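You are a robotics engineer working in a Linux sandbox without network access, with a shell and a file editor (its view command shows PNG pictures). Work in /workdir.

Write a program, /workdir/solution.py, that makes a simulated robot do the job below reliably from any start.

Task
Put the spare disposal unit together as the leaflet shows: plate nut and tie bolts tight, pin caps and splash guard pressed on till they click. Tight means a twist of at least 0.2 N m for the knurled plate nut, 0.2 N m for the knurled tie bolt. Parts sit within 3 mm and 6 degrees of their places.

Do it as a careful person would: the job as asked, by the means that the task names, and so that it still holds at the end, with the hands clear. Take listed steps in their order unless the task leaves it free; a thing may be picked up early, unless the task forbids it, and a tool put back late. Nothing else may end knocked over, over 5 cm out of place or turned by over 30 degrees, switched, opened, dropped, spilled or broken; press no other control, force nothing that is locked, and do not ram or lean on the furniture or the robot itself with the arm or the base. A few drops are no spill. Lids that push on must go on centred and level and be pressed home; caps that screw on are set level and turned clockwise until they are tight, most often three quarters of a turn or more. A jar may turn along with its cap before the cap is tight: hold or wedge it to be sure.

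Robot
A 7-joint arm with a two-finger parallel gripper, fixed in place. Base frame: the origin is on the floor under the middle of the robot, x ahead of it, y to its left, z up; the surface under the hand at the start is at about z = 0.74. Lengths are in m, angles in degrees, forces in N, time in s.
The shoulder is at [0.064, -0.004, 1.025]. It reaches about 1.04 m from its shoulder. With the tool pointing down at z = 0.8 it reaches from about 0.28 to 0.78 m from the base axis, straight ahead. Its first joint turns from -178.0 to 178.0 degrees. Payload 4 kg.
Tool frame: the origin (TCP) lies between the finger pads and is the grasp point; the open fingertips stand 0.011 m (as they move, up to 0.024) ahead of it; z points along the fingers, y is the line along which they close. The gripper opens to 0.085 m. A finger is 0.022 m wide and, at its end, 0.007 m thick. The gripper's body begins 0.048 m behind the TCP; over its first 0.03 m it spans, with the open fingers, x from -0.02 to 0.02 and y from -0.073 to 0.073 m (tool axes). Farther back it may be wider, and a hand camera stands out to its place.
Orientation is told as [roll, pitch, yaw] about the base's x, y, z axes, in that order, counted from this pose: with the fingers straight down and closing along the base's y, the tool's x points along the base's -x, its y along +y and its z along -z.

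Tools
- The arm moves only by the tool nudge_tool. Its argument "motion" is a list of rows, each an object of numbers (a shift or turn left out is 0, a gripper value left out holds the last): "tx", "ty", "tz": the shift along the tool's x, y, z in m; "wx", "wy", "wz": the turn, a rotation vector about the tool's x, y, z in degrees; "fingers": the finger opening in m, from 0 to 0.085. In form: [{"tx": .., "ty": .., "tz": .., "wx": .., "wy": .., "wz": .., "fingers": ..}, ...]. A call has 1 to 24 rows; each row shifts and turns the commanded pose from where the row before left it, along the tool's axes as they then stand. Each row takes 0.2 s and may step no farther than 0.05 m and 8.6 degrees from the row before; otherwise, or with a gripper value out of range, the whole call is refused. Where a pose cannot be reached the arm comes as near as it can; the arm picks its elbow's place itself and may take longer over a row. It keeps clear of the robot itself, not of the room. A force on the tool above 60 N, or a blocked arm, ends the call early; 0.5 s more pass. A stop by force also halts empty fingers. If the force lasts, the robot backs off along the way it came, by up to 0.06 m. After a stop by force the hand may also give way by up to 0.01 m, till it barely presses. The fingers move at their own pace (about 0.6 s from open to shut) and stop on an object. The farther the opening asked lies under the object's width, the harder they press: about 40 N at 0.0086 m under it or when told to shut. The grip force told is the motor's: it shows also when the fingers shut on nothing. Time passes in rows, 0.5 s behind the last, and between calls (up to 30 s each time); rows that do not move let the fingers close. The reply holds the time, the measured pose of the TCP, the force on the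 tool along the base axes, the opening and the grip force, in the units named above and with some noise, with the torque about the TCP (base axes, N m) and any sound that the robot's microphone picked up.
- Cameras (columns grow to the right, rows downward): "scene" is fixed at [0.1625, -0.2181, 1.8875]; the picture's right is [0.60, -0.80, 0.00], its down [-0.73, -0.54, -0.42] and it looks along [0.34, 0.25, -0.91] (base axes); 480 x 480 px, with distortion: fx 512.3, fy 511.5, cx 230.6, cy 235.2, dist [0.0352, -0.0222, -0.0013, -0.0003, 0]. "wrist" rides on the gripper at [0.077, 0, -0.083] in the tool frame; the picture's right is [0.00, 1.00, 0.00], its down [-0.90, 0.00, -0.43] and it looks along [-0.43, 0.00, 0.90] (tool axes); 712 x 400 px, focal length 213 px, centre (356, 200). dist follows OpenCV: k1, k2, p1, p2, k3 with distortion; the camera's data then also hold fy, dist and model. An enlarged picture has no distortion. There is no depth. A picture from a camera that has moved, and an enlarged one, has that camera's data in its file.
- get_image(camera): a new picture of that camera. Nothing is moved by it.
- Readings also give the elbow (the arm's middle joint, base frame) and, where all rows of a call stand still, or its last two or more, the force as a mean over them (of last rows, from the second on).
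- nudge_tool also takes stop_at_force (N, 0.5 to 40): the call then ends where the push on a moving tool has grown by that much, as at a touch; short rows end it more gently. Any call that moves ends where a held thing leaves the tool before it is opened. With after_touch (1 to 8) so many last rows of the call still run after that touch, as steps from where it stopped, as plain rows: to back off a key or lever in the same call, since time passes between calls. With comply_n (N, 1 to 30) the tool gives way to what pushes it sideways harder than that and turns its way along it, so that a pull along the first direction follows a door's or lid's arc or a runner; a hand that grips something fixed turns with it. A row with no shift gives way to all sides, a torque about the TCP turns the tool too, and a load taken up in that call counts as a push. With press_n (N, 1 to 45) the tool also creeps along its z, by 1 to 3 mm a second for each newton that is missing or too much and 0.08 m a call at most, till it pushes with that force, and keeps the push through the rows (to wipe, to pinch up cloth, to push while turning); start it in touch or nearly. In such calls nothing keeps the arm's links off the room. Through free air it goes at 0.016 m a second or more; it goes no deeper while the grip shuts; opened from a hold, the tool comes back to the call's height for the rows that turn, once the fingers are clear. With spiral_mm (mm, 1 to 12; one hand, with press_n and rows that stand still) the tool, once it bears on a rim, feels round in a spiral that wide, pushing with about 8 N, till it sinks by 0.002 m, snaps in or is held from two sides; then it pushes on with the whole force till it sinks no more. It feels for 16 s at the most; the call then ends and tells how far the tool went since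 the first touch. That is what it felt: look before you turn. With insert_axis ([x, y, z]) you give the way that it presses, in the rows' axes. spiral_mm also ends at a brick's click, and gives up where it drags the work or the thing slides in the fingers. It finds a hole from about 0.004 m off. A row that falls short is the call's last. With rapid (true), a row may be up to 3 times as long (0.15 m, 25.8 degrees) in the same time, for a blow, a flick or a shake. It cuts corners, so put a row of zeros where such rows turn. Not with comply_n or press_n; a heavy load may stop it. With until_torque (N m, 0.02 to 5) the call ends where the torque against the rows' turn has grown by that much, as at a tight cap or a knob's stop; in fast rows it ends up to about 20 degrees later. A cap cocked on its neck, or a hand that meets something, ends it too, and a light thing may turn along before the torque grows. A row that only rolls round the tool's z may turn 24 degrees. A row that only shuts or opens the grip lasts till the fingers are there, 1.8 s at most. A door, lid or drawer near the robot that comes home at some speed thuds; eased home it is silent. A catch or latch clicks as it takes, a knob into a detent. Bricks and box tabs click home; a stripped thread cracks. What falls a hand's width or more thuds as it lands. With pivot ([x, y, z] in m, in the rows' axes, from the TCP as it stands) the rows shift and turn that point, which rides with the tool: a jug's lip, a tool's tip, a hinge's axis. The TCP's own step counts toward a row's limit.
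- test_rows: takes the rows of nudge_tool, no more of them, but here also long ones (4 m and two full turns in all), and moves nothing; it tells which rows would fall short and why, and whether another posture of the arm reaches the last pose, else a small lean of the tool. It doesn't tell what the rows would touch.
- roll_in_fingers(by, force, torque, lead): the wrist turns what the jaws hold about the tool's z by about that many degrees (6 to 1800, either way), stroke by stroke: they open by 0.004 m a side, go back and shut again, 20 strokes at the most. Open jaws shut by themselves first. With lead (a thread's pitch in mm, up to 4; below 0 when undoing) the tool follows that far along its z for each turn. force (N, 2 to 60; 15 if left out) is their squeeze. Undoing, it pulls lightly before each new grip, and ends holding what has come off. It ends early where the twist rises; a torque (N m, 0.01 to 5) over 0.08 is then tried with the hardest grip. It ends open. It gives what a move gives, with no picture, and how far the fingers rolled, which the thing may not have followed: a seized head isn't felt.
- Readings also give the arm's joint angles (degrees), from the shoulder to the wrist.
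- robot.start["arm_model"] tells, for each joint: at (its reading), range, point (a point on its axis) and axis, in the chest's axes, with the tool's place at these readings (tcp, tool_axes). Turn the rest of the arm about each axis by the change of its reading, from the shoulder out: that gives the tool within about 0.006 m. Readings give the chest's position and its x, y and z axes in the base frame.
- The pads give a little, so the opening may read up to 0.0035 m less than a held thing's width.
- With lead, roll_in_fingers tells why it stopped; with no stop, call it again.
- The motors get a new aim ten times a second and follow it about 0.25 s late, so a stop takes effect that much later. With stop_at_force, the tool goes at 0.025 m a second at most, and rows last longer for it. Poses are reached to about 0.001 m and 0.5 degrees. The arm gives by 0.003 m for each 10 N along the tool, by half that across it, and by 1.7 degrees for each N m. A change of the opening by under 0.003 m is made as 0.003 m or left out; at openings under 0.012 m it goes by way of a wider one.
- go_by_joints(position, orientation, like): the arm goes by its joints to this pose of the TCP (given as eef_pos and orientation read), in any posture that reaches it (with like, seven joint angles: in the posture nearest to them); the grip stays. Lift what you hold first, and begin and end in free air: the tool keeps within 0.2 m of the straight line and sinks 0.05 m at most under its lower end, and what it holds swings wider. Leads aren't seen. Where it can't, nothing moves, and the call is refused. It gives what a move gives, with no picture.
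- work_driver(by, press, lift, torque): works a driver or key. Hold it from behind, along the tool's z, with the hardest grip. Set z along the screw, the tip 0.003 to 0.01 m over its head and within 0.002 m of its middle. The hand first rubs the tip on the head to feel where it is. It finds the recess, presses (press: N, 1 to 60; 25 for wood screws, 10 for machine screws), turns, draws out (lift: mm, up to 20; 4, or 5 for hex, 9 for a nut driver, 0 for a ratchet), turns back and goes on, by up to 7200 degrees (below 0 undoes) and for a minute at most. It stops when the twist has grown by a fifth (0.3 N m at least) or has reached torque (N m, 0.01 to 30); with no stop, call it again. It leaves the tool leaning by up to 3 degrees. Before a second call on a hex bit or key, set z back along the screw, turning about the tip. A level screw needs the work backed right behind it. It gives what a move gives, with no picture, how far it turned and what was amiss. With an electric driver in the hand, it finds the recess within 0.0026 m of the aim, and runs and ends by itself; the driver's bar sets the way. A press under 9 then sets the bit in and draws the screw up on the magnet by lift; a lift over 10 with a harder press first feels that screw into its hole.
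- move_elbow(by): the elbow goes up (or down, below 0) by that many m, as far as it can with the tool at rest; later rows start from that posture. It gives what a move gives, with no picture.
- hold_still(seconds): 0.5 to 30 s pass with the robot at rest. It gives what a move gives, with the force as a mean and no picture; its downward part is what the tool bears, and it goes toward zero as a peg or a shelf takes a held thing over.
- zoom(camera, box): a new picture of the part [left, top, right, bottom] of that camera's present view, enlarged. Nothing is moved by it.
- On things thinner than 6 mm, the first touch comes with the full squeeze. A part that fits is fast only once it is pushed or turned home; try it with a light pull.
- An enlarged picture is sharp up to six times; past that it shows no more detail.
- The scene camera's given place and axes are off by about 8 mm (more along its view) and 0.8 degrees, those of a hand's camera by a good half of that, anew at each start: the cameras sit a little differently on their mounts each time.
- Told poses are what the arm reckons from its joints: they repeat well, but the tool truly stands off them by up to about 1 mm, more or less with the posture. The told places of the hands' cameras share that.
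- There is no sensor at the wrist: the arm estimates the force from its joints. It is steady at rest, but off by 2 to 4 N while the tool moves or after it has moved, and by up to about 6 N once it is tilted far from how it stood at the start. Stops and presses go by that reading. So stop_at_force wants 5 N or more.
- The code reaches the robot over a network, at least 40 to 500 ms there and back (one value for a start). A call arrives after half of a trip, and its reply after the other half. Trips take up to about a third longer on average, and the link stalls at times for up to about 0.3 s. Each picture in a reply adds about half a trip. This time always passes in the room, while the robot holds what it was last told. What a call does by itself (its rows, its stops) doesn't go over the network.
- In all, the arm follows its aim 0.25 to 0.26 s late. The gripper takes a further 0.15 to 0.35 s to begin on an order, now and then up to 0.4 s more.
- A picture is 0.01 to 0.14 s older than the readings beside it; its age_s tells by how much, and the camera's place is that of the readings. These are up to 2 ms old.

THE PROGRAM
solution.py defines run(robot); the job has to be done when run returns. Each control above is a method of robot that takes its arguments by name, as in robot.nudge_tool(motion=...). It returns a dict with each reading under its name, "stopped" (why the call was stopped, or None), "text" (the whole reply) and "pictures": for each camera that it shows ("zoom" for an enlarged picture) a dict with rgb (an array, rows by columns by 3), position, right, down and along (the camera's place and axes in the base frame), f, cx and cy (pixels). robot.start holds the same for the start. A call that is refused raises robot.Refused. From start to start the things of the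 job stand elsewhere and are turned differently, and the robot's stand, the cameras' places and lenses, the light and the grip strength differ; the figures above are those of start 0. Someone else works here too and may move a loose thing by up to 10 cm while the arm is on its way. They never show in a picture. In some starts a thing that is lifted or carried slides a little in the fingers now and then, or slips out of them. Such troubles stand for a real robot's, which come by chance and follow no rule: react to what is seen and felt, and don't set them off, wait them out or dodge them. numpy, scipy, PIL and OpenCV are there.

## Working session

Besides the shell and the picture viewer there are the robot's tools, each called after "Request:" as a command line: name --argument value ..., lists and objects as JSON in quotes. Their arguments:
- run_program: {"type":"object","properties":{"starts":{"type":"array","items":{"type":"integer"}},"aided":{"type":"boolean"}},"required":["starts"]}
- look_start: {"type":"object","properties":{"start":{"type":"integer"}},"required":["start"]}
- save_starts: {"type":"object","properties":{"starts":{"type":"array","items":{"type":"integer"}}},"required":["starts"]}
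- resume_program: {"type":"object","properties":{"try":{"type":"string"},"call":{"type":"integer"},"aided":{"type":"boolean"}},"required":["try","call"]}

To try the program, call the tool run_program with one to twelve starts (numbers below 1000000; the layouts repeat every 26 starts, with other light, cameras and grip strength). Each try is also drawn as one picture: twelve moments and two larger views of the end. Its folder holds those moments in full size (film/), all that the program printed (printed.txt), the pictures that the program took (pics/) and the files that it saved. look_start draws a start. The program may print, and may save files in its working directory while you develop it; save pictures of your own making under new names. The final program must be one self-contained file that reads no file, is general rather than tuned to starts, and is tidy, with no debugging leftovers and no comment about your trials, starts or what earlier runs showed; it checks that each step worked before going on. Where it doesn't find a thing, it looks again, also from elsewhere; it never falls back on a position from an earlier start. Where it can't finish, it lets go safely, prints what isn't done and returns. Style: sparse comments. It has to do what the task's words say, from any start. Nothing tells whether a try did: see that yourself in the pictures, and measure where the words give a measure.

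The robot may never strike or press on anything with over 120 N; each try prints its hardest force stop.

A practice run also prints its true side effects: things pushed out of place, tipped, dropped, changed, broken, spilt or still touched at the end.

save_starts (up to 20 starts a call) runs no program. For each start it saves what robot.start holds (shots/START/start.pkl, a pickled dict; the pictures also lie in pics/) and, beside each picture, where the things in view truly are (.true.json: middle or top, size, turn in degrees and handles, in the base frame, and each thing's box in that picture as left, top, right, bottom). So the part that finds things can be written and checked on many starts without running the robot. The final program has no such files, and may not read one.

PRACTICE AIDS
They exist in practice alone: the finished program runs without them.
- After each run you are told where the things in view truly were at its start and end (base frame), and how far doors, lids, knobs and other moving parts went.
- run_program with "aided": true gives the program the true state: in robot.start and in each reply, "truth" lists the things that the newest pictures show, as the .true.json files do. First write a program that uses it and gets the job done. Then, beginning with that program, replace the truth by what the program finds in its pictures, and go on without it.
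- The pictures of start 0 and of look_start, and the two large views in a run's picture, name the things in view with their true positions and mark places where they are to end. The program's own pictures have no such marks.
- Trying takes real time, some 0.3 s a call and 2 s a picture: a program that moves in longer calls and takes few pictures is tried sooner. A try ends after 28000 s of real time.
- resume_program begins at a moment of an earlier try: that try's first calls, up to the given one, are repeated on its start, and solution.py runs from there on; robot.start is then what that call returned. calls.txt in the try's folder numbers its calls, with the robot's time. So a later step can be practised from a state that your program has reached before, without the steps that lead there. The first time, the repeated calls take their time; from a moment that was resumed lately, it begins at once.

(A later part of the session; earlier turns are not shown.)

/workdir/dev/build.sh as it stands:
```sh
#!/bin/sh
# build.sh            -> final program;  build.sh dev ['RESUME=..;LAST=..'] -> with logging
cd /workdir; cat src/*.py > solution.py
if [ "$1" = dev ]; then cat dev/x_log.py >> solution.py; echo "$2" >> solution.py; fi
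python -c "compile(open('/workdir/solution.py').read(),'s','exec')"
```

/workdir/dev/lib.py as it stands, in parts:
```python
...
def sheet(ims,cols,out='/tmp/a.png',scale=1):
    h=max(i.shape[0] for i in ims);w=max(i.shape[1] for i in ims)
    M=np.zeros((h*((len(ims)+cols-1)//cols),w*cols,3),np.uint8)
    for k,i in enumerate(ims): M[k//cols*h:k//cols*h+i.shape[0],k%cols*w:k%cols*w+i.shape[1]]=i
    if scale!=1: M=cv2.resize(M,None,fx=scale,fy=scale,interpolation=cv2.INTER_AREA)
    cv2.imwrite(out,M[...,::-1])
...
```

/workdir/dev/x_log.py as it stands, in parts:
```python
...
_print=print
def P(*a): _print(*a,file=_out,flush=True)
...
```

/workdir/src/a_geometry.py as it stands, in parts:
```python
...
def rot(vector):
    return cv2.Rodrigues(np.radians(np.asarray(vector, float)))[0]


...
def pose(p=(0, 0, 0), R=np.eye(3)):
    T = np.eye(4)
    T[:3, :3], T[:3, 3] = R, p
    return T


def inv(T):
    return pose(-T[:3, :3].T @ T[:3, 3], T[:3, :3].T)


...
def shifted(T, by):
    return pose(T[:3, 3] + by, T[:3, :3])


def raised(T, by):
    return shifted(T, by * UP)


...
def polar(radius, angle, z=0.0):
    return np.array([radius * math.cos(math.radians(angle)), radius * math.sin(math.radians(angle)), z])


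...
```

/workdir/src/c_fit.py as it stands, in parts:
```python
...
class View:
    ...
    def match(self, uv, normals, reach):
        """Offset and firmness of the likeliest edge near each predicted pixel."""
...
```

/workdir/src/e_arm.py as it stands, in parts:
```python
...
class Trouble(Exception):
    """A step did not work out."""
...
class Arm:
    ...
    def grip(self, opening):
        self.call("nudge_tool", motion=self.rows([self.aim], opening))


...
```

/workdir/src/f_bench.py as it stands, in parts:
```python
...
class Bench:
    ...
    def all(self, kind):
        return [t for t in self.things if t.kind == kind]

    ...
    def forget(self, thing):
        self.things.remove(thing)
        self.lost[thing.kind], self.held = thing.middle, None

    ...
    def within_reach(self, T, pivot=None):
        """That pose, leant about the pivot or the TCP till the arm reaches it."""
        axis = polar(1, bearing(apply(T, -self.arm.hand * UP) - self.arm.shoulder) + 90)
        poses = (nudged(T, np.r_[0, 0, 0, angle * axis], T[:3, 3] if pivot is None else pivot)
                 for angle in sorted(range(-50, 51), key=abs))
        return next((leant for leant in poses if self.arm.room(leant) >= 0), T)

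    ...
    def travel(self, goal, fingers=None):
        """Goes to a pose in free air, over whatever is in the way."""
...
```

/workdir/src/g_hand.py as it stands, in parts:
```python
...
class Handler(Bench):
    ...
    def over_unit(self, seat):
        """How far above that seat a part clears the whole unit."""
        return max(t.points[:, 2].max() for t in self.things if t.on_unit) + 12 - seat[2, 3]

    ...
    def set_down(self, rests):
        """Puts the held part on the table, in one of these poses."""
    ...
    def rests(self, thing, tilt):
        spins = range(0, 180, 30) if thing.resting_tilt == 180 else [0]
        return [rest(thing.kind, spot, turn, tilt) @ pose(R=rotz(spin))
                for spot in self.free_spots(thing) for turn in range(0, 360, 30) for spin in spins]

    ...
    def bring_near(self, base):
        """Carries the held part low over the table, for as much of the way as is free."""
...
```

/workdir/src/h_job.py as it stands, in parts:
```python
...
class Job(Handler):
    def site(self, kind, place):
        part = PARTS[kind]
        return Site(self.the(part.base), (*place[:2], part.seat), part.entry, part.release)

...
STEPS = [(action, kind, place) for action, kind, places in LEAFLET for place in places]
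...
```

```bash
cd /workdir/dev; cat > x_over.py <<'EOF'

STEPS[:]=[s for s in STEPS if s[0].__name__!='tighten']
_carry=Job.carry;_todo={}
SETS=[dict(seal='o',lug='o',ring='o',bolt='o',cap='f'),dict(plate='o',cap='o',gasket='o',mount='o',nut='f'),dict(nut='o',hopper='o',guard='o',mount='o',lug='f')]
def _dropping(self,site,end):
    arm,kind=self.arm,self.held.kind
    if 'rng' not in _todo:
        _todo['rng']=np.random.default_rng(int(abs(self.camera.correction[0,3])*1e5));_todo.update(SETS[_todo['rng'].integers(len(SETS))])
    rng=_todo['rng'];how=_todo.pop(kind,None) if site.base.on_unit else None
    if not how: return _carry(self,site,end)
    self.target=site
    if how=='o':
        self.bring_near(site.base)
        goal=raised(end,max(site.entry-site.release+12,self.over_unit(end)))@inv(self.grasp);off=polar(max(0,rng.uniform(-10,55)),rng.uniform(0,360),rng.uniform(0,25))
        goal=shifted(goal,off)@pose(R=rot([0,rng.uniform(-8,8),0]))
        self.travel(self.within_reach(raised(goal,6)))
    else:
        off=0;self.set_down(self.rests(self.held,0)[:0]+[raised(T,12) for T in self.rests(self.held,65)]);P('DROP flip',kind);_print('flip',kind);self.forget(self.all(kind)[[t.toppled for t in self.all(kind)].index(True)]);raise Trouble('flipped')
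    arm.grip(self.width+6);arm.grip(max(0,self.width-9));P('DROP',kind,off);_print('drop',kind)
    raise Trouble('dropped')
Job.carry=_dropping
EOF
./build.sh dev "$(cat x_over.py)"
```

```text
(no output)
```

Request:
run_program --starts '[52,53,54,56,57,59,62,63,65,66,68,70]' --aided true

```text
start 52: the program ran to its end; ended at 768 s after 583 calls; force stops 0; side effects: none; picture: runs/022_start52/film.png
truly, at the start (base frame, m): shaft seal middle [0.337, 0.489, 0.744], turned 115.0 degrees; turning plate middle [0.603, 0.298, 0.751], turned -171.0 degrees; swivel lug middle [0.382, 0.075, 0.745], turned -40.0 degrees; swivel lug middle [0.354, 0.37, 0.745], turned -10.0 degrees; slotted ring middle [0.451, 0.419, 0.757], turned 179.0 degrees; green gasket middle [0.605, 0.46, 0.755], turned -100.0 degrees; black hopper middle [0.637, -0.054, 0.783], turned -172.0 degrees; mounting ring middle [0.435, -0.316, 0.744], turned -5.0 degrees; knurled plate nut middle [0.691, 0.164, 0.75], turned 135.0 degrees; splash guard middle [0.613, -0.303, 0.748], turned 148.0 degrees; red pin cap middle [0.486, 0.315, 0.745], turned -180.0 degrees; red pin cap middle [0.43, 0.537, 0.745], turned 90.0 degrees; knurled tie bolt middle [0.506, -0.093, 0.748], turned 137.0 degrees; knurled tie bolt middle [0.525, -0.03, 0.748], turned -25.0 degrees; knurled tie bolt middle [0.432, -0.198, 0.748], turned -140.0 degrees; disposal unit motor middle [0.511, 0.145, 0.802], turned -90.0 degrees
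truly, at the end (base frame, m): turning plate middle [0.525, 0.15, 0.844], turned 89.0 degrees; swivel lug middle [0.525, 0.119, 0.842], turned 89.0 degrees; swivel lug middle [0.516, 0.183, 0.85], turned 82.0 degrees; slotted ring middle [0.451, 0.419, 0.757], turned 179.0 degrees; green gasket middle [0.605, 0.46, 0.755], turned -100.0 degrees; black hopper middle [0.637, -0.054, 0.783], turned -172.0 degrees; mounting ring middle [0.435, -0.316, 0.744], turned -5.0 degrees; knurled plate nut middle [0.543, 0.183, 0.847], turned 121.0 degrees; splash guard middle [0.613, -0.303, 0.748], turned 148.0 degrees; red pin cap middle [0.486, 0.315, 0.745], turned -180.0 degrees; red pin cap middle [0.43, 0.537, 0.745], turned 90.0 degrees; knurled tie bolt middle [0.506, -0.093, 0.748], turned 137.0 degrees; knurled tie bolt middle [0.525, -0.03, 0.748], turned -25.0 degrees; knurled tie bolt middle [0.432, -0.198, 0.748], turned -140.0 degrees; disposal unit motor middle [0.511, 0.145, 0.802], turned -90.0 degrees; bolt block middle [0.38, -0.05, 0.76], turned -90.0 degrees
drop nut
Stopped, as the hand has no room there. Not done: install the swivel lug, install the pin cap, install the slotted ring, install the gasket, install the hopper, install the tie bolt, install the mounting ring, install the splash guard.

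start 53: the program ran to its end; ended at 349 s after 182 calls; force stops 0; side effects: none; picture: runs/022_start53/film.png
truly, at the start (base frame, m): shaft seal middle [0.449, 0.476, 0.744], turned -37.0 degrees; turning plate middle [0.394, 0.194, 0.751], turned -95.0 degrees; swivel lug middle [0.542, 0.46, 0.745], turned 152.0 degrees; swivel lug middle [0.649, -0.037, 0.745], turned 61.0 degrees; slotted ring middle [0.446, 0.32, 0.757], turned -84.0 degrees; green gasket middle [0.596, 0.312, 0.755], turned -93.0 degrees; black hopper middle [0.726, -0.176, 0.783], turned 87.0 degrees; mounting ring middle [0.4, -0.436, 0.744], turned 5.0 degrees; knurled plate nut middle [0.46, 0.415, 0.75], turned 53.0 degrees; splash guard middle [0.624, -0.433, 0.748], turned -151.0 degrees; red pin cap middle [0.519, 0.416, 0.745], turned -114.0 degrees; red pin cap middle [0.339, 0.273, 0.745], turned -29.0 degrees; knurled tie bolt middle [0.453, -0.298, 0.748], turned -79.0 degrees; knurled tie bolt middle [0.309, -0.278, 0.748], turned 2.0 degrees; knurled tie bolt middle [0.424, -0.489, 0.752], turned 13.0 degrees; disposal unit motor middle [0.512, -0.005, 0.802], turned -90.0 degrees
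truly, at the end (base frame, m): turning plate middle [0.521, -0.018, 0.869], turned -89.0 degrees; swivel lug middle [0.542, 0.46, 0.745], turned 152.0 degrees; swivel lug middle [0.649, -0.037, 0.745], turned 61.0 degrees; slotted ring middle [0.446, 0.32, 0.757], turned -84.0 degrees; green gasket middle [0.596, 0.312, 0.755], turned -93.0 degrees; black hopper middle [0.726, -0.176, 0.783], turned 87.0 degrees; mounting ring middle [0.4, -0.436, 0.744], turned 5.0 degrees; knurled plate nut middle [0.46, 0.415, 0.75], turned 53.0 degrees; splash guard middle [0.624, -0.433, 0.748], turned -151.0 degrees; red pin cap middle [0.519, 0.416, 0.745], turned -114.0 degrees; red pin cap middle [0.339, 0.273, 0.745], turned -29.0 degrees; knurled tie bolt middle [0.453, -0.298, 0.748], turned -79.0 degrees; knurled tie bolt middle [0.309, -0.278, 0.748], turned 2.0 degrees; knurled tie bolt middle [0.424, -0.489, 0.752], turned 13.0 degrees; ring rest middle [0.596, 0.312, 0.746], turned -93.0 degrees; leaflet middle [0.797, 0.304, 0.873], turned -89.0 degrees
drop plate
Stopped, as it was not found. Not done: install the turning plate, install the plate nut, install the swivel lug, install the pin cap, install the slotted ring, install the gasket, install the hopper, install the tie bolt, install the mounting ring, install the splash guard.

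start 54: the program ran to its end; ended at 370 s after 199 calls; force stops 0; side effects: none; picture: runs/022_start54/film.png
truly, at the start (base frame, m): shaft seal middle [0.5, 0.37, 0.744], turned -166.0 degrees; turning plate middle [0.602, 0.393, 0.751], turned 68.0 degrees; swivel lug middle [0.497, 0.51, 0.745], turned 12.0 degrees; swivel lug middle [0.57, 0.294, 0.745], turned 169.0 degrees; slotted ring middle [0.612, 0.589, 0.757], turned -117.0 degrees; green gasket middle [0.76, 0.44, 0.755], turned -90.0 degrees; black hopper middle [0.887, -0.046, 0.783], turned 59.0 degrees; mounting ring middle [0.552, -0.266, 0.744], turned -3.0 degrees; knurled plate nut middle [0.66, 0.023, 0.75], turned 74.0 degrees; splash guard middle [0.691, -0.313, 0.748], turned -16.0 degrees; red pin cap middle [0.519, 0.116, 0.745], turned -44.0 degrees; red pin cap middle [0.516, 0.424, 0.745], turned -106.0 degrees; knurled tie bolt middle [0.675, -0.049, 0.748], turned 65.0 degrees; knurled tie bolt middle [0.509, 0.261, 0.748], turned -166.0 degrees; knurled tie bolt middle [0.702, -0.187, 0.748], turned 43.0 degrees; bolt block middle [0.53, -0.05, 0.76], turned -90.0 degrees
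truly, at the end (base frame, m): shaft seal middle [0.669, 0.185, 0.829], turned -134.0 degrees; turning plate middle [0.602, 0.393, 0.751], turned 68.0 degrees; swivel lug middle [0.497, 0.51, 0.745], turned 12.0 degrees; swivel lug middle [0.57, 0.294, 0.745], turned 169.0 degrees; slotted ring middle [0.612, 0.589, 0.757], turned -117.0 degrees; green gasket middle [0.76, 0.44, 0.755], turned -90.0 degrees; black hopper middle [0.887, -0.046, 0.783], turned 59.0 degrees; mounting ring middle [0.552, -0.266, 0.744], turned -3.0 degrees; knurled plate nut middle [0.66, 0.023, 0.75], turned 74.0 degrees; splash guard middle [0.691, -0.313, 0.748], turned -16.0 degrees; red pin cap middle [0.519, 0.116, 0.745], turned -44.0 degrees; red pin cap middle [0.516, 0.424, 0.745], turned -106.0 degrees; knurled tie bolt middle [0.509, 0.261, 0.748], turned -166.0 degrees; knurled tie bolt middle [0.702, -0.187, 0.748], turned 43.0 degrees; disposal unit motor middle [0.661, 0.145, 0.802], turned -90.0 degrees; bolt block middle [0.53, -0.05, 0.76], turned -90.0 degrees
drop seal
Stopped, as the fingers did not close on it. Not done: install the shaft seal, install the turning plate, install the plate nut, install the swivel lug, install the pin cap, install the slotted ring, install the gasket, install the hopper, install the tie bolt, install the mounting ring, install the splash guard.

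start 56: the program ran to its end; ended at 719 s after 434 calls; force stops 0; side effects: none; picture: runs/022_start56/film.png
truly, at the start (base frame, m): shaft seal middle [0.525, 0.582, 0.744], turned -114.0 degrees; turning plate middle [0.607, 0.311, 0.751], turned -95.0 degrees; swivel lug middle [0.453, 0.326, 0.745], turned -45.0 degrees; swivel lug middle [0.465, 0.105, 0.745], turned 85.0 degrees; slotted ring middle [0.558, 0.468, 0.757], turned -84.0 degrees; green gasket middle [0.708, 0.456, 0.755], turned -83.0 degrees; black hopper middle [0.701, -0.042, 0.783], turned -5.0 degrees; mounting ring middle [0.481, -0.317, 0.744], turned -45.0 degrees; knurled plate nut middle [0.743, 0.194, 0.75], turned 61.0 degrees; splash guard middle [0.679, -0.251, 0.748], turned -120.0 degrees; red pin cap middle [0.622, 0.566, 0.745], turned 154.0 degrees; red pin cap middle [0.428, 0.411, 0.745], turned 42.0 degrees; knurled tie bolt middle [0.426, -0.114, 0.748], turned 162.0 degrees; knurled tie bolt middle [0.565, -0.166, 0.748], turned -28.0 degrees; knurled tie bolt middle [0.569, -0.041, 0.748], turned 11.0 degrees; bolt block middle [0.48, -0.05, 0.76], turned -90.0 degrees
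truly, at the end (base frame, m): turning plate middle [0.625, 0.151, 0.844], turned -92.0 degrees; swivel lug middle [0.624, 0.12, 0.842], turned -91.0 degrees; swivel lug middle [0.625, 0.182, 0.842], turned 86.0 degrees; slotted ring middle [0.625, 0.151, 0.842], turned -105.0 degrees; green gasket middle [0.625, 0.151, 0.848], turned -115.0 degrees; black hopper middle [0.491, 0.072, 0.793], turned -65.0 degrees; mounting ring middle [0.481, -0.317, 0.744], turned -45.0 degrees; knurled plate nut middle [0.625, 0.15, 0.868], turned -15.0 degrees; splash guard middle [0.679, -0.251, 0.748], turned -120.0 degrees; red pin cap middle [0.624, 0.12, 0.853], turned 49.0 degrees; red pin cap middle [0.626, 0.182, 0.853], turned 1.0 degrees; knurled tie bolt middle [0.42, -0.112, 0.748], turned 161.0 degrees; knurled tie bolt middle [0.565, -0.166, 0.748], turned -28.0 degrees; knurled tie bolt middle [0.569, -0.041, 0.748], turned 11.0 degrees; bolt block middle [0.473, -0.056, 0.76], turned -85.0 degrees
drop nut
drop hopper
Stopped, as it was not found. Not done: install the hopper, install the tie bolt, install the mounting ring, install the splash guard.

start 57: the program ran to its end; ended at 1610 s after 1127 calls; force stops 0; side effects: none; picture: runs/022_start57/film.png
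truly, at the start (base frame, m): shaft seal middle [0.627, -0.398, 0.744], turned 68.0 degrees; turning plate middle [0.708, -0.002, 0.751], turned -29.0 degrees; swivel lug middle [0.5, -0.212, 0.745], turned 144.0 degrees; swivel lug middle [0.794, -0.076, 0.745], turned 73.0 degrees; slotted ring middle [0.566, -0.097, 0.757], turned -21.0 degrees; green gasket middle [0.765, -0.195, 0.755], turned -133.0 degrees; black hopper middle [0.451, -0.582, 0.783], turned 135.0 degrees; mounting ring middle [0.088, -0.578, 0.744], turned -147.0 degrees; knurled plate nut middle [0.636, -0.26, 0.75], turned -65.0 degrees; red pin cap middle [0.37, -0.277, 0.745], turned -57.0 degrees; red pin cap middle [0.589, -0.214, 0.745], turned -53.0 degrees; knurled tie bolt middle [0.225, -0.371, 0.748], turned -38.0 degrees; knurled tie bolt middle [0.412, -0.75, 0.748], turned 71.0 degrees; disposal unit motor middle [0.499, -0.365, 0.802], turned -135.0 degrees; bolt block middle [0.269, -0.41, 0.76], turned -135.0 degrees; ring rest middle [0.765, -0.195, 0.746], turned -133.0 degrees
truly, at the end (base frame, m): turning plate middle [0.512, -0.372, 0.844], turned -135.0 degrees; swivel lug middle [0.534, -0.35, 0.842], turned 46.0 degrees; slotted ring middle [0.513, -0.372, 0.842], turned -45.0 degrees; green gasket middle [0.513, -0.372, 0.848], turned -103.0 degrees; black hopper middle [0.527, -0.367, 0.894], turned 104.0 degrees; mounting ring middle [0.499, -0.391, 0.94], turned -102.0 degrees; knurled plate nut middle [0.501, -0.341, 0.85], turned -145.0 degrees; splash guard middle [0.171, -0.707, 0.748], turned -84.0 degrees; red pin cap middle [0.534, -0.35, 0.853], turned -68.0 degrees; knurled tie bolt middle [0.491, -0.449, 0.886], turned 142.0 degrees; knurled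 tie bolt middle [0.59, -0.352, 0.886], turned 2.0 degrees; knurled tie bolt middle [0.457, -0.314, 0.886], turned -31.0 degrees; disposal unit motor middle [0.5, -0.365, 0.802], turned -136.0 degrees; bolt block middle [0.269, -0.41, 0.76], turned -135.0 degrees
drop nut
drop hopper
drop mount
Stopped, as it lies otherwise than it seemed. Not done: install the mounting ring, install the splash guard.

start 59: the program ran to its end; ended at 188 s after 104 calls; force stops 0; side effects: none; picture: runs/022_start59/film.png
truly, at the start (base frame, m): shaft seal middle [0.43, 0.124, 0.744], turned 80.0 degrees; turning plate middle [0.51, 0.209, 0.751], turned -92.0 degrees; swivel lug middle [0.377, 0.043, 0.745], turned -95.0 degrees; swivel lug middle [0.429, 0.073, 0.745], turned -174.0 degrees; slotted ring middle [0.5, 0.412, 0.757], turned -9.0 degrees; green gasket middle [0.65, 0.287, 0.755], turned -94.0 degrees; black hopper middle [0.764, -0.16, 0.783], turned 103.0 degrees; mounting ring middle [0.496, -0.41, 0.744], turned 6.0 degrees; knurled plate nut middle [0.415, 0.177, 0.75], turned 134.0 degrees; splash guard middle [0.716, -0.398, 0.748], turned -65.0 degrees; red pin cap middle [0.409, 0.439, 0.745], turned -60.0 degrees; red pin cap middle [0.418, 0.255, 0.745], turned -35.0 degrees; knurled tie bolt middle [0.379, -0.35, 0.748], turned 67.0 degrees; knurled tie bolt middle [0.42, -0.04, 0.748], turned 127.0 degrees; knurled tie bolt middle [0.534, -0.297, 0.748], turned 166.0 degrees; disposal unit motor middle [0.562, -0.005, 0.802], turned -90.0 degrees
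truly, at the end (base frame, m): shaft seal middle [0.548, -0.024, 0.829], turned -145.0 degrees; turning plate middle [0.51, 0.209, 0.751], turned -92.0 degrees; swivel lug middle [0.377, 0.043, 0.745], turned -95.0 degrees; swivel lug middle [0.429, 0.073, 0.745], turned -174.0 degrees; slotted ring middle [0.5, 0.412, 0.757], turned -9.0 degrees; green gasket middle [0.65, 0.287, 0.755], turned -94.0 degrees; black hopper middle [0.764, -0.16, 0.783], turned 103.0 degrees; mounting ring middle [0.496, -0.41, 0.744], turned 6.0 degrees; knurled plate nut middle [0.415, 0.177, 0.75], turned 134.0 degrees; splash guard middle [0.716, -0.398, 0.748], turned -65.0 degrees; red pin cap middle [0.409, 0.439, 0.745], turned -60.0 degrees; red pin cap middle [0.418, 0.255, 0.745], turned -35.0 degrees; knurled tie bolt middle [0.379, -0.35, 0.748], turned 67.0 degrees; knurled tie bolt middle [0.42, -0.04, 0.748], turned 127.0 degrees; knurled tie bolt middle [0.534, -0.297, 0.748], turned 166.0 degrees; disposal unit motor middle [0.562, -0.005, 0.802], turned -90.0 degrees
drop seal
Stopped, as it lies where the hand cannot take it. Not done: install the shaft seal, install the turning plate, install the plate nut, install the swivel lug, install the pin cap, install the slotted ring, install the gasket, install the hopper, install the tie bolt, install the mounting ring, install the splash guard.

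start 62: the program ran to its end; ended at 428 s after 325 calls; force stops 0; side effects: none; picture: runs/022_start62/film.png
truly, at the start (base frame, m): shaft seal middle [0.508, 0.351, 0.744], turned -59.0 degrees; turning plate middle [0.455, 0.252, 0.751], turned 102.0 degrees; swivel lug middle [0.432, 0.069, 0.745], turned -121.0 degrees; swivel lug middle [0.706, 0.128, 0.745], turned -53.0 degrees; slotted ring middle [0.508, 0.49, 0.757], turned -67.0 degrees; green gasket middle [0.663, 0.315, 0.755], turned -89.0 degrees; black hopper middle [0.786, -0.079, 0.783], turned 75.0 degrees; mounting ring middle [0.4, -0.369, 0.744], turned 110.0 degrees; knurled plate nut middle [0.486, 0.166, 0.75], turned -72.0 degrees; splash guard middle [0.604, -0.261, 0.748], turned 118.0 degrees; red pin cap middle [0.574, 0.162, 0.745], turned 146.0 degrees; red pin cap middle [0.71, 0.429, 0.745], turned 94.0 degrees; knurled tie bolt middle [0.366, -0.201, 0.748], turned 1.0 degrees; knurled tie bolt middle [0.387, -0.314, 0.752], turned -132.0 degrees; knurled tie bolt middle [0.579, -0.118, 0.748], turned -86.0 degrees; disposal unit motor middle [0.561, 0.045, 0.802], turned -90.0 degrees
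truly, at the end (base frame, m): shaft seal middle [0.567, 0.043, 0.839], turned 135.0 degrees; turning plate middle [0.455, 0.252, 0.751], turned 102.0 degrees; swivel lug middle [0.432, 0.069, 0.745], turned -121.0 degrees; swivel lug middle [0.706, 0.128, 0.745], turned -53.0 degrees; slotted ring middle [0.508, 0.49, 0.757], turned -67.0 degrees; green gasket middle [0.663, 0.315, 0.755], turned -89.0 degrees; black hopper middle [0.786, -0.079, 0.783], turned 75.0 degrees; mounting ring middle [0.4, -0.369, 0.744], turned 110.0 degrees; knurled plate nut middle [0.486, 0.166, 0.75], turned -72.0 degrees; splash guard middle [0.604, -0.261, 0.748], turned 118.0 degrees; red pin cap middle [0.574, 0.162, 0.745], turned 146.0 degrees; red pin cap middle [0.71, 0.429, 0.745], turned 94.0 degrees; knurled tie bolt middle [0.366, -0.201, 0.748], turned 1.0 degrees; knurled tie bolt middle [0.387, -0.314, 0.752], turned -132.0 degrees; knurled tie bolt middle [0.579, -0.118, 0.748], turned -86.0 degrees; bolt block middle [0.43, -0.15, 0.76], turned -90.0 degrees
drop seal
Stopped, as it was not found. Not done: install the shaft seal, install the turning plate, install the plate nut, install the swivel lug, install the pin cap, install the slotted ring, install the gasket, install the hopper, install the tie bolt, install the mounting ring, install the splash guard.

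start 63: the program ran to its end; ended at 1314 s after 929 calls; force stops 0; side effects: none; picture: runs/022_start63/film.png
truly, at the start (base frame, m): shaft seal middle [0.665, 0.241, 0.744], turned 139.0 degrees; turning plate middle [0.533, 0.289, 0.751], turned 90.0 degrees; swivel lug middle [0.494, -0.062, 0.745], turned -108.0 degrees; swivel lug middle [0.634, 0.296, 0.745], turned 66.0 degrees; slotted ring middle [0.458, 0.464, 0.757], turned -133.0 degrees; green gasket middle [0.643, 0.422, 0.755], turned -96.0 degrees; black hopper middle [0.796, -0.027, 0.783], turned -20.0 degrees; mounting ring middle [0.482, -0.33, 0.744], turned -78.0 degrees; knurled plate nut middle [0.672, 0.165, 0.75], turned 48.0 degrees; splash guard middle [0.718, -0.242, 0.748], turned -38.0 degrees; red pin cap middle [0.47, 0.207, 0.745], turned 168.0 degrees; red pin cap middle [0.433, 0.356, 0.745], turned 165.0 degrees; knurled tie bolt middle [0.399, 0.248, 0.748], turned 124.0 degrees; knurled tie bolt middle [0.385, -0.307, 0.748], turned 4.0 degrees; knurled tie bolt middle [0.414, -0.197, 0.748], turned -123.0 degrees; bolt block middle [0.43, -0.1, 0.76], turned -90.0 degrees
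truly, at the end (base frame, m): turning plate middle [0.575, 0.1, 0.844], turned 64.0 degrees; swivel lug middle [0.591, 0.14, 0.842], turned 70.0 degrees; swivel lug middle [0.588, 0.127, 0.842], turned 70.0 degrees; slotted ring middle [0.631, -0.044, 0.757], turned 15.0 degrees; green gasket middle [0.643, 0.422, 0.755], turned -96.0 degrees; black hopper middle [0.796, -0.027, 0.783], turned -20.0 degrees; mounting ring middle [0.482, -0.33, 0.744], turned -78.0 degrees; knurled plate nut middle [0.575, 0.1, 0.868], turned 48.0 degrees; splash guard middle [0.718, -0.242, 0.748], turned -38.0 degrees; red pin cap middle [0.561, 0.072, 0.853], turned 157.0 degrees; red pin cap middle [0.588, 0.128, 0.853], turned 118.0 degrees; knurled tie bolt middle [0.399, 0.248, 0.748], turned 124.0 degrees; knurled tie bolt middle [0.385, -0.307, 0.748], turned 4.0 degrees; knurled tie bolt middle [0.414, -0.197, 0.748], turned -123.0 degrees; disposal unit motor middle [0.562, 0.095, 0.802], turned -90.0 degrees; bolt block middle [0.43, -0.1, 0.76], turned -90.0 degrees
drop seal
drop lug
drop ring
Stopped, as it does not go into its place. Not done: install the slotted ring, install the gasket, install the hopper, install the tie bolt, install the mounting ring, install the splash guard.

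start 65: the program ran to its end; ended at 887 s after 511 calls; force stops 0; side effects: none; picture: runs/022_start65/film.png
truly, at the start (base frame, m): shaft seal middle [0.346, 0.298, 0.744], turned -126.0 degrees; turning plate middle [0.482, 0.303, 0.751], turned 81.0 degrees; swivel lug middle [0.546, 0.397, 0.745], turned -72.0 degrees; swivel lug middle [0.393, 0.351, 0.745], turned -91.0 degrees; slotted ring middle [0.407, 0.116, 0.757], turned -174.0 degrees; green gasket middle [0.653, 0.362, 0.755], turned -85.0 degrees; black hopper middle [0.74, -0.253, 0.783], turned 86.0 degrees; mounting ring middle [0.45, -0.379, 0.744], turned 70.0 degrees; knurled plate nut middle [0.515, 0.169, 0.75], turned -110.0 degrees; splash guard middle [0.637, -0.41, 0.748], turned 85.0 degrees; red pin cap middle [0.575, 0.216, 0.745], turned -45.0 degrees; red pin cap middle [0.419, 0.477, 0.745], turned -5.0 degrees; knurled tie bolt middle [0.516, -0.11, 0.748], turned 128.0 degrees; knurled tie bolt middle [0.7, 0.03, 0.748], turned 162.0 degrees; knurled tie bolt middle [0.376, -0.198, 0.748], turned -154.0 degrees; bolt block middle [0.43, -0.15, 0.76], turned -90.0 degrees
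truly, at the end (base frame, m): 
drop plate
flip nut
drop cap
Stopped, as it had to be moved first. Not done: install the pin cap, install the slotted ring, install the gasket, install the hopper, install the tie bolt, install the mounting ring, install the splash guard.

start 66: the program ran to its end; ended at 467 s after 216 calls; force stops 0; side effects: none; picture: runs/022_start66/film.png
truly, at the start (base frame, m): shaft seal middle [0.264, 0.336, 0.744], turned 141.0 degrees; turning plate middle [0.2, 0.455, 0.751], turned -106.0 degrees; swivel lug middle [0.473, 0.239, 0.745], turned -123.0 degrees; swivel lug middle [0.002, 0.67, 0.745], turned -81.0 degrees; slotted ring middle [0.104, 0.593, 0.757], turned -51.0 degrees; green gasket middle [0.284, 0.626, 0.755], turned -30.0 degrees; black hopper middle [0.672, 0.369, 0.783], turned 22.0 degrees; mounting ring middle [0.589, 0.026, 0.744], turned -27.0 degrees; knurled plate nut middle [0.164, 0.356, 0.75], turned -86.0 degrees; splash guard middle [0.743, 0.093, 0.748], turned -152.0 degrees; red pin cap middle [-0.043, 0.571, 0.745], turned 26.0 degrees; red pin cap middle [0.085, 0.483, 0.745], turned 143.0 degrees; knurled tie bolt middle [0.492, 0.491, 0.748], turned 64.0 degrees; knurled tie bolt middle [0.588, 0.159, 0.748], turned -127.0 degrees; knurled tie bolt middle [0.527, 0.084, 0.748], turned 122.0 degrees; disposal unit motor middle [0.401, 0.393, 0.802], turned -45.0 degrees
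truly, at the end (base frame, m): turning plate middle [0.407, 0.407, 0.844], turned -46.0 degrees; swivel lug middle [0.473, 0.239, 0.745], turned -123.0 degrees; swivel lug middle [0.002, 0.67, 0.745], turned -81.0 degrees; slotted ring middle [0.104, 0.593, 0.757], turned -51.0 degrees; green gasket middle [0.284, 0.626, 0.755], turned -30.0 degrees; black hopper middle [0.672, 0.369, 0.783], turned 22.0 degrees; mounting ring middle [0.589, 0.026, 0.744], turned -27.0 degrees; knurled plate nut middle [0.294, 0.436, 0.753], turned -9.0 degrees; splash guard middle [0.743, 0.093, 0.748], turned -152.0 degrees; red pin cap middle [-0.043, 0.571, 0.745], turned 26.0 degrees; red pin cap middle [0.085, 0.483, 0.745], turned 143.0 degrees; knurled tie bolt middle [0.492, 0.491, 0.748], turned 64.0 degrees; knurled tie bolt middle [0.588, 0.159, 0.748], turned -127.0 degrees; knurled tie bolt middle [0.527, 0.084, 0.748], turned 122.0 degrees; disposal unit motor middle [0.401, 0.393, 0.802], turned -45.0 degrees; ring rest middle [0.284, 0.626, 0.746], turned -30.0 degrees
drop nut
Stopped, as it had to be moved first. Not done: install the plate nut, install the swivel lug, install the pin cap, install the slotted ring, install the gasket, install the hopper, install the tie bolt, install the mounting ring, install the splash guard.

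start 68: the program ran to its end; ended at 625 s after 413 calls; force stops 0; side effects: none; picture: runs/022_start68/film.png
truly, at the start (base frame, m): shaft seal middle [0.765, 0.021, 0.744], turned 33.0 degrees; turning plate middle [0.502, 0.25, 0.751], turned -89.0 degrees; swivel lug middle [0.425, 0.011, 0.745], turned -103.0 degrees; swivel lug middle [0.426, 0.209, 0.745], turned 41.0 degrees; slotted ring middle [0.48, 0.411, 0.757], turned 160.0 degrees; green gasket middle [0.663, 0.301, 0.755], turned -98.0 degrees; black hopper middle [0.792, -0.15, 0.783], turned -110.0 degrees; mounting ring middle [0.443, -0.365, 0.744], turned 94.0 degrees; knurled plate nut middle [0.533, -0.113, 0.75], turned 58.0 degrees; splash guard middle [0.649, -0.363, 0.748], turned -69.0 degrees; red pin cap middle [0.433, 0.081, 0.745], turned -138.0 degrees; red pin cap middle [0.404, 0.281, 0.745], turned -5.0 degrees; knurled tie bolt middle [0.367, -0.181, 0.748], turned -172.0 degrees; knurled tie bolt middle [0.498, -0.184, 0.748], turned 112.0 degrees; knurled tie bolt middle [0.612, -0.2, 0.748], turned -126.0 degrees; bolt block middle [0.43, -0.15, 0.76], turned -90.0 degrees
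truly, at the end (base frame, m): turning plate middle [0.575, 0.05, 0.844], turned -90.0 degrees; swivel lug middle [0.575, 0.019, 0.842], turned -92.0 degrees; swivel lug middle [0.575, 0.081, 0.842], turned 89.0 degrees; slotted ring middle [0.576, 0.05, 0.842], turned 119.0 degrees; green gasket middle [0.574, 0.05, 0.848], turned -113.0 degrees; black hopper middle [0.554, -0.139, 0.791], turned 32.0 degrees; mounting ring middle [0.443, -0.365, 0.744], turned 94.0 degrees; knurled plate nut middle [0.575, 0.05, 0.868], turned 66.0 degrees; splash guard middle [0.649, -0.363, 0.748], turned -69.0 degrees; red pin cap middle [0.575, 0.019, 0.853], turned -159.0 degrees; red pin cap middle [0.575, 0.081, 0.853], turned -26.0 degrees; knurled tie bolt middle [0.367, -0.181, 0.748], turned -172.0 degrees; knurled tie bolt middle [0.498, -0.184, 0.748], turned 112.0 degrees
drop nut
drop hopper
Stopped, as it was not found. Not done: install the hopper, install the tie bolt, install the mounting ring, install the splash guard.

start 70: the program ran to its end; ended at 356 s after 192 calls; force stops 0; side effects: none; picture: runs/022_start70/film.png
truly, at the start (base frame, m): shaft seal middle [0.023, 0.618, 0.744], turned 44.0 degrees; turning plate middle [0.21, 0.427, 0.751], turned 82.0 degrees; swivel lug middle [0.404, 0.621, 0.745], turned 50.0 degrees; swivel lug middle [0.144, 0.577, 0.745], turned 96.0 degrees; slotted ring middle [0.001, 0.753, 0.757], turned -151.0 degrees; green gasket middle [0.178, 0.807, 0.755], turned -36.0 degrees; black hopper middle [0.494, 0.398, 0.783], turned 139.0 degrees; mounting ring middle [0.597, 0.187, 0.744], turned -78.0 degrees; knurled plate nut middle [0.251, 0.62, 0.75], turned 136.0 degrees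; splash guard middle [0.751, 0.327, 0.748], turned 177.0 degrees; red pin cap middle [0.191, 0.603, 0.745], turned 148.0 degrees; red pin cap middle [0.072, 0.61, 0.745], turned -143.0 degrees; knurled tie bolt middle [0.474, 0.147, 0.748], turned -127.0 degrees; knurled tie bolt middle [0.535, 0.197, 0.752], turned -101.0 degrees; knurled tie bolt middle [0.314, 0.314, 0.748], turned -152.0 degrees; bolt block middle [0.389, 0.317, 0.76], turned -42.0 degrees
truly, at the end (base frame, m): shaft seal middle [0.335, 0.548, 0.829], turned 8.0 degrees; turning plate middle [0.376, 0.579, 0.856], turned 137.0 degrees; swivel lug middle [0.144, 0.577, 0.745], turned 96.0 degrees; slotted ring middle [0.001, 0.753, 0.757], turned -151.0 degrees; green gasket middle [0.178, 0.807, 0.755], turned -36.0 degrees; black hopper middle [0.494, 0.398, 0.783], turned 139.0 degrees; mounting ring middle [0.597, 0.187, 0.744], turned -78.0 degrees; knurled plate nut middle [0.251, 0.62, 0.75], turned 136.0 degrees; splash guard middle [0.751, 0.327, 0.748], turned 177.0 degrees; red pin cap middle [0.191, 0.603, 0.745], turned 148.0 degrees; red pin cap middle [0.072, 0.61, 0.745], turned -143.0 degrees; knurled tie bolt middle [0.474, 0.147, 0.748], turned -127.0 degrees; knurled tie bolt middle [0.535, 0.197, 0.752], turned -101.0 degrees; knurled tie bolt middle [0.314, 0.314, 0.748], turned -152.0 degrees
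drop plate
Stopped, as it was not found. Not done: install the turning plate, install the plate nut, install the swivel lug, install the pin cap, install the slotted ring, install the gasket, install the hopper, install the tie bolt, install the mounting ring, install the splash guard.
```

```bash
cd /workdir/dev; cat drops.py; python drops.py '0[12][0189]*' | tail -70
```

```text
import glob,re,sys,numpy as np
for f in sorted(glob.glob('/workdir/runs/'+sys.argv[1]+'/out.txt')):
    L=open(f).read().split('\n');kind='';last=np.zeros(3)
    for i,l in enumerate(L):
        m=re.match(r' fit#\d+ confirm (\w+) \[(.*?)\]',l)
        if m: kind=m[1];last=np.array(m[2].split(),float)
        if 'left the tool' in l and l.startswith('   #'):
            p=np.array(re.search(r'-> \[(.*?)\]',l)[1].split(),float)
            nxt=next((x for x in L[i:] if re.match(r' fit#\d+ (confirm|inspect) '+kind,x)),'')
            m=re.match(r' fit#(\d+) (\w+) \w+ \[(.*?)\] tilt (\S+).*ag=(\S+) n=\d+ ?(.*)',nxt)
            q=np.array(m[3].split(),float) if m else None
            print(f.split('/')[-2],l.split()[0],kind,'go' if 'go_by' in l else 'rows','tcp z',round(p[2]),'way',round(np.linalg.norm((p-last)[:2])),*(['moved',round(np.linalg.norm((q-last)[:2])),'z',round(q[2]),'tilt',m[4],'ag',m[5],m[6]] if m else ['NOT FOUND']))
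018_start12 #228 gasket rows tcp z 925 way 15 moved 96 z 747 tilt 5.5 ag 0.93 err=[-0.1 -0.9  0.5]
018_start12 #463 guard rows tcp z 974 way 404 moved 405 z 926 tilt 0.1 ag 0.73 err=[-0.4 -0.6  0.3]
018_start18 #274 gasket rows tcp z 825 way 57 moved 10 z 752 tilt 0.0 ag 0.86 err=[ 0.2  0.1 -0. ]
018_start18 #658 guard rows tcp z 974 way 469 moved 470 z 926 tilt 0.4 ag 0.84 err=[ 0.9 -0.1 -0.1]
018_start18 #666 guard rows tcp z 972 way 469 moved 470 z 926 tilt 0.4 ag 0.82 err=[ 1.2  0.1 -0.1]
018_start18 #674 guard rows tcp z 972 way 469 moved 470 z 926 tilt 0.4 ag 0.83 err=[ 0.7  0.  -0.1]
018_start18 #682 guard rows tcp z 972 way 470 moved 470 z 926 tilt 0.5 ag 0.81 err=[ 0.9  0.1 -0.3]
018_start18 #689 guard rows tcp z 972 way 469 moved 470 z 926 tilt 0.4 ag 0.81 err=[ 0.9 -0.  -0.2]
018_start18 #696 guard rows tcp z 973 way 469 moved 470 z 926 tilt 0.4 ag 0.82 err=[ 0.9  0.  -0.3]
018_start18 #704 guard rows tcp z 972 way 469 moved 470 z 926 tilt 0.4 ag 0.83 err=[ 0.9  0.2 -0.3]
018_start18 #712 guard rows tcp z 971 way 469 moved 470 z 926 tilt 0.4 ag 0.83 err=[ 1.   0.1 -0.3]
018_start18 #720 guard rows tcp z 972 way 469 moved 470 z 926 tilt 0.4 ag 0.82 err=[ 1.   0.1 -0.3]
018_start18 #728 guard rows tcp z 972 way 469 NOT FOUND
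020_start11 #479 guard rows tcp z 966 way 371 NOT FOUND
020_start3 #53 seal rows tcp z 882 way 348 moved 349 z 825 tilt 0.2 ag 0.86 err=[-0.5 -0.2  0.3]
020_start3 #210 ring rows tcp z 946 way 306 moved 285 z 740 tilt 0.0 ag 0.82 err=[-0.3  0.6  0.6]
020_start3 #309 bolt rows tcp z 906 way 88 moved 395 z 743 tilt 82.6 ag 0.84 err=[ 0.5 -0.5  0.5]
020_start4 #466 guard rows tcp z 965 way 404 NOT FOUND
020_start44 #458 guard rows tcp z 965 way 469 NOT FOUND
020_start5 #488 guard rows tcp z 964 way 479 NOT FOUND
020_start8 #115 lug rows tcp z 810 way 0 moved 568 z 740 tilt 0.0 ag 0.90 err=[-0.3  0.4  0.1]
020_start8 #360 bolt rows tcp z 932 way 86 moved 44 z 743 tilt 82.6 ag 0.75 err=[0.1 0.2 0.3]
021_start14 #137 lug rows tcp z 910 way 1 moved 55 z 740 tilt 0.0 ag 0.91 err=[-0.2 -0.4 -0.1]
021_start14 #741 bolt rows tcp z 1006 way 4 moved 89 z 829 tilt 82.3 ag 0.32 err=[ -44.1 -102.   -45.4]
021_start15 #229 gasket rows tcp z 822 way 56 moved 3 z 752 tilt 0.0 ag 0.83 err=[-0.6 -1.  -0.2]
021_start16 #548 guard rows tcp z 959 way 420 NOT FOUND
021_start17 #46 seal go tcp z 928 way 62 moved 46 z 740 tilt 0.0 ag 0.80 err=[ 0.7 -0.5  0.5]
021_start26 #115 lug rows tcp z 811 way 1 moved 297 z 740 tilt 0.0 ag 0.86 err=[-0.5  0.7 -0.2]
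021_start26 #422 mount rows tcp z 814 way 49 moved 8 z 740 tilt 0.0 ag 0.78 err=[0.3 0.4 0.8]
021_start26 #438 mount rows tcp z 813 way 89 moved 18 z 740 tilt 0.0 ag 0.81 err=[-0.2  0.7  0.5]
021_start26 #457 mount rows tcp z 978 way 412 moved 459 z 930 tilt 0.3 ag 0.34 err=[-6.5  3.2  0.3]
021_start28 #626 guard rows tcp z 961 way 463 NOT FOUND
021_start29 #355 bolt rows tcp z 814 way 85 moved 8 z 743 tilt 82.6 ag 0.65 err=[-0.3 -1.1  0.2]
021_start29 #371 bolt rows tcp z 814 way 85 moved 5 z 743 tilt 82.6 ag 0.70 err=[-0.6 -0.3  0.3]
021_start29 #490 bolt rows tcp z 814 way 58 moved 17 z 743 tilt 82.6 ag 0.70 err=[-1.1 -0.1  0.4]
021_start29 #606 guard rows tcp z 818 way 209 moved 188 z 739 tilt 0.0 ag 0.94 err=[-1.3 -0.8 -0.7]
021_start29 #640 guard rows tcp z 965 way 241 NOT FOUND
021_start34 #486 guard rows tcp z 965 way 386 NOT FOUND
021_start35 #137 lug rows tcp z 919 way 1 moved 10 z 740 tilt 0.0 ag 0.87 err=[-0.9  0.5 -0.2]
```

```bash
cd /workdir/runs; for s in 52 53 54 56 57 59 62 63 65 66 68 70; do echo ">> $s"; grep -A7 "^DROP" 022_start$s/out.txt | grep -E "DROP|fit#|TROUBLE in recover" | sed -E 's/ d=.* ag=/ ag=/' | cut -c1-150; done
```

```text
>> 52
DROP nut [ 6.32 47.13  1.19]
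 fit#93 inspect nut [524.97 150.19 849.2 ] tilt 0.2 yaw -0.0 ag=0.36 n=218 err=[ -6.  -45.8   5.2]
 fit#94 inspect nut [523.95 150.24 859.46] tilt 0.1 yaw -0.0 ag=0.37 n=218 err=[ -7.1 -45.7  15.5]
>> 53
DROP plate [ -6.67 -11.74  16.15]
 fit#86 inspect plate [524.47  -0.13 845.25] tilt 0.2 yaw 72.4 ag=0.16 n=512 err=[  3.5  17.8 -12.6]
 TROUBLE in recover it is not seen in its place
>> 54
DROP seal [-0.   -0.   11.76]
 fit#76 inspect seal [673.37 150.24 861.44] tilt 0.1 yaw -29.6 ag=0.14 n=274 err=[  5.4 -33.8  36.7]
 TROUBLE in recover it is not seen in its place
>> 56
DROP nut [22.6  -9.09 14.61]
 fit#94 inspect nut [625.02 151.92 849.15] tilt 0.1 yaw 0.0 ag=0.25 n=223 err=[-39.   12.9  10.2]
 TROUBLE in recover it is not seen in its place
DROP hopper [-44.24 -32.37  12.72]
 fit#319 inspect hopper [623.89 150.39 850.79] tilt 0.1 yaw 25.5 ag=0.23 n=576 err=[139.5  64.8 100.6]
 TROUBLE in recover it is not seen in its place
>> 57
DROP nut [-6.34 18.1  10.09]
 fit#93 inspect nut [ 512.09 -372.68  849.09] tilt 0.1 yaw -15.4 ag=0.38 n=222 err=[ 13.1 -35.7   9.1]
 fit#94 inspect nut [ 512.04 -372.67  849.03] tilt 0.2 yaw -15.4 ag=0.39 n=222 err=[ 13.  -35.6   9. ]
DROP hopper [-17.21 -20.48  13.74]
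 fit#308 inspect hopper [ 512.56 -372.4   853.81] tilt 0.1 yaw -14.9 ag=0.18 n=577 err=[ 0.7 12.  -3.4]
 TROUBLE in recover it is not seen in its place
DROP mount [-15.92 -18.42   8.56]
 fit#596 inspect mount [ 511.54 -370.6   904.36] tilt 0.2 yaw 44.8 ag=0.23 n=197 err=[ 12.5  20.4 -31.1]
 fit#596 inspect mount [ 512.2  -371.66  910.14] tilt 8.2 yaw 44.8 ag=0.29 n=197 err=[ 12.8  19.8 -25.4]
 TROUBLE in recover it is not seen in its place
>> 59
DROP seal [-14.53 -10.87  19.99]
 fit#52 inspect seal [575.37   0.78 850.73] tilt 0.2 yaw -14.7 ag=0.17 n=239 err=[27.4 24.8 26. ]
 TROUBLE in recover it is not seen in its place
>> 62
DROP seal [-26.51  -2.21  22.04]
 fit#52 inspect seal [575.69  48.91 825.68] tilt 0.0 yaw -29.6 ag=0.10 n=196 err=[26.7  1.9  1. ]
 TROUBLE in recover it is not seen in its place
>> 63
DROP seal [32.8  34.62  6.13]
 fit#52 inspect seal [575.11  99.79 825.73] tilt 0.1 yaw -15.0 ag=0.09 n=168 err=[-18.9 -20.2   1. ]
 TROUBLE in recover it is not seen in its place
DROP lug [-3.27 -2.44  0.42]
 fit#136 inspect lug [575.06  69.95 838.59] tilt 0.1 yaw 89.7 ag=0.13 n=98 err=[ 0.1 12.  -4.4]
 TROUBLE in recover it is not seen in its place
DROP ring [3.23 1.46 7.63]
 fit#286 inspect ring [575.79  99.82 836.07] tilt 0.1 yaw -30.2 ag=0.41 n=819 err=[-3.2  3.8 -8.1]
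 fit#286 inspect ring [575.68 100.99 836.84] tilt 7.9 yaw -29.8 ag=0.46 n=842 err=[-2.7  2.6 -7.5]
>> 65
DROP plate [ 1.67 -0.65  6.45]
 fit#75 inspect plate [574.7   50.05 852.93] tilt 0.1 yaw 140.3 ag=0.22 n=514 err=[-2.3 12.  -1.9]
 TROUBLE in recover it is not seen in its place
DROP flip nut
DROP cap [ 8.2   3.44 23.8 ]
 fit#304 inspect cap [576.09  18.38 847.25] tilt 0.1 yaw -29.0 ag=0.13 n=215 err=[-35.9 -10.6   8.8]
 TROUBLE in recover it is not seen in its place
>> 66
DROP nut [-4.58  5.54 24.37]
 fit#93 inspect nut [406.24 407.06 848.82] tilt 0.1 yaw -29.9 ag=0.34 n=223 err=[27.2  3.   8.8]
 TROUBLE in recover it is not seen in its place
>> 68
DROP nut [-18.28 -20.04  19.54]
 fit#127 inspect nut [573.92  51.21 849.02] tilt 0.2 yaw 15.0 ag=0.24 n=221 err=[16.9 23.2 12. ]
 TROUBLE in recover it is not seen in its place
DROP hopper [ 11.61 -36.9    3.47]
 fit#324 inspect hopper [575.19  50.32 850.81] tilt 0.1 yaw 29.9 ag=0.22 n=536 err=[ 28.7 176.2 102.6]
 TROUBLE in recover it is not seen in its place
>> 70
DROP plate [36.4  16.47  2.91]
 fit#74 inspect plate [334.75 549.26 833.24] tilt 0.3 yaw 135.3 ag=0.12 n=507 err=[-41.3 -29.7 -11.6]
 TROUBLE in recover it is not seen in its place
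```

```bash
cd /workdir/dev; cat > /tmp/s3.py <<'EOF'
from lib import *
import re
ims=[]
for d in sorted(glob.glob('/workdir/runs/'+sys.argv[1])):
    L=open(d+'/out.txt').read().split('\n')
    for i,l in enumerate(L):
        if l.startswith('DROP') and 'flip' not in l:
            n=int(next(re.match(r' fit#(\d+)',x) for x in L[i:] if x.startswith(' fit#'))[1])
            im=cv2.imread(f'{d}/pics/{n:03d}_zoom.png')
            if im is None: im=cv2.imread(glob.glob(f'{d}/f{n:03d}_*')[0])
            im=im[:,106:606,::-1].copy();cv2.putText(im,f"{d[-2:]} {l.split()[1]}",(5,390),0,1,(255,255,0),2);ims.append(im)
sheet(ims,5,scale=.7)
EOF
PYTHONPATH=.:$PYTHONPATH python /tmp/s3.py '022*'; ls ../runs/022_start53/pics | wc -l;  ls ../runs/022_start57/pics | tail -3
```

```text
136
996_zoom.png
999_zoom.json
999_zoom.png[ WARN:0@0.384] global loadsave.cpp:275 findDecoder imread_('/workdir/runs/022_start53/pics/086_zoom.png'): can't open/read file: check file path/integrity
[ WARN:0@0.388] global loadsave.cpp:275 findDecoder imread_('/workdir/runs/022_start54/pics/076_zoom.png'): can't open/read file: check file path/integrity
[ WARN:0@0.390] global loadsave.cpp:275 findDecoder imread_('/workdir/runs/022_start56/pics/094_zoom.png'): can't open/read file: check file path/integrity
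[ WARN:0@0.393] global loadsave.cpp:275 findDecoder imread_('/workdir/runs/022_start56/pics/319_zoom.png'): can't open/read file: check file path/integrity
[ WARN:0@0.395] global loadsave.cpp:275 findDecoder imread_('/workdir/runs/022_start57/pics/093_zoom.png'): can't open/read file: check file path/integrity
[ WARN:0@0.408] global loadsave.cpp:275 findDecoder imread_('/workdir/runs/022_start57/pics/596_zoom.png'): can't open/read file: check file path/integrity
[ WARN:0@0.411] global loadsave.cpp:275 findDecoder imread_('/workdir/runs/022_start59/pics/052_zoom.png'): can't open/read file: check file path/integrity
[ WARN:0@0.414] global loadsave.cpp:275 findDecoder imread_('/workdir/runs/022_start62/pics/052_zoom.png'): can't open/read file: check file path/integrity
[ WARN:0@0.417] global loadsave.cpp:275 findDecoder imread_('/workdir/runs/022_start63/pics/052_zoom.png'): can't open/read file: check file path/integrity
[ WARN:0@0.431] global loadsave.cpp:275 findDecoder imread_('/workdir/runs/022_start63/pics/286_zoom.png'): can't open/read file: check file path/integrity
[ WARN:0@0.435] global loadsave.cpp:275 findDecoder imread_('/workdir/runs/022_start65/pics/075_zoom.png'): can't open/read file: check file path/integrity
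[ WARN:0@0.437] global loadsave.cpp:275 findDecoder imread_('/workdir/runs/022_start65/pics/304_zoom.png'): can't open/read file: check file path/integrity
[ WARN:0@0.440] global loadsave.cpp:275 findDecoder imread_('/workdir/runs/022_start66/pics/093_zoom.png'): can't open/read file: check file path/integrity
[ WARN:0@0.443] global loadsave.cpp:275 findDecoder imread_('/workdir/runs/022_start68/pics/127_zoom.png'): can't open/read file: check file path/integrity
[ WARN:0@0.455] global loadsave.cpp:275 findDecoder imread_('/workdir/runs/022_start70/pics/074_zoom.png'): can't open/read file: check file path/integrity
```

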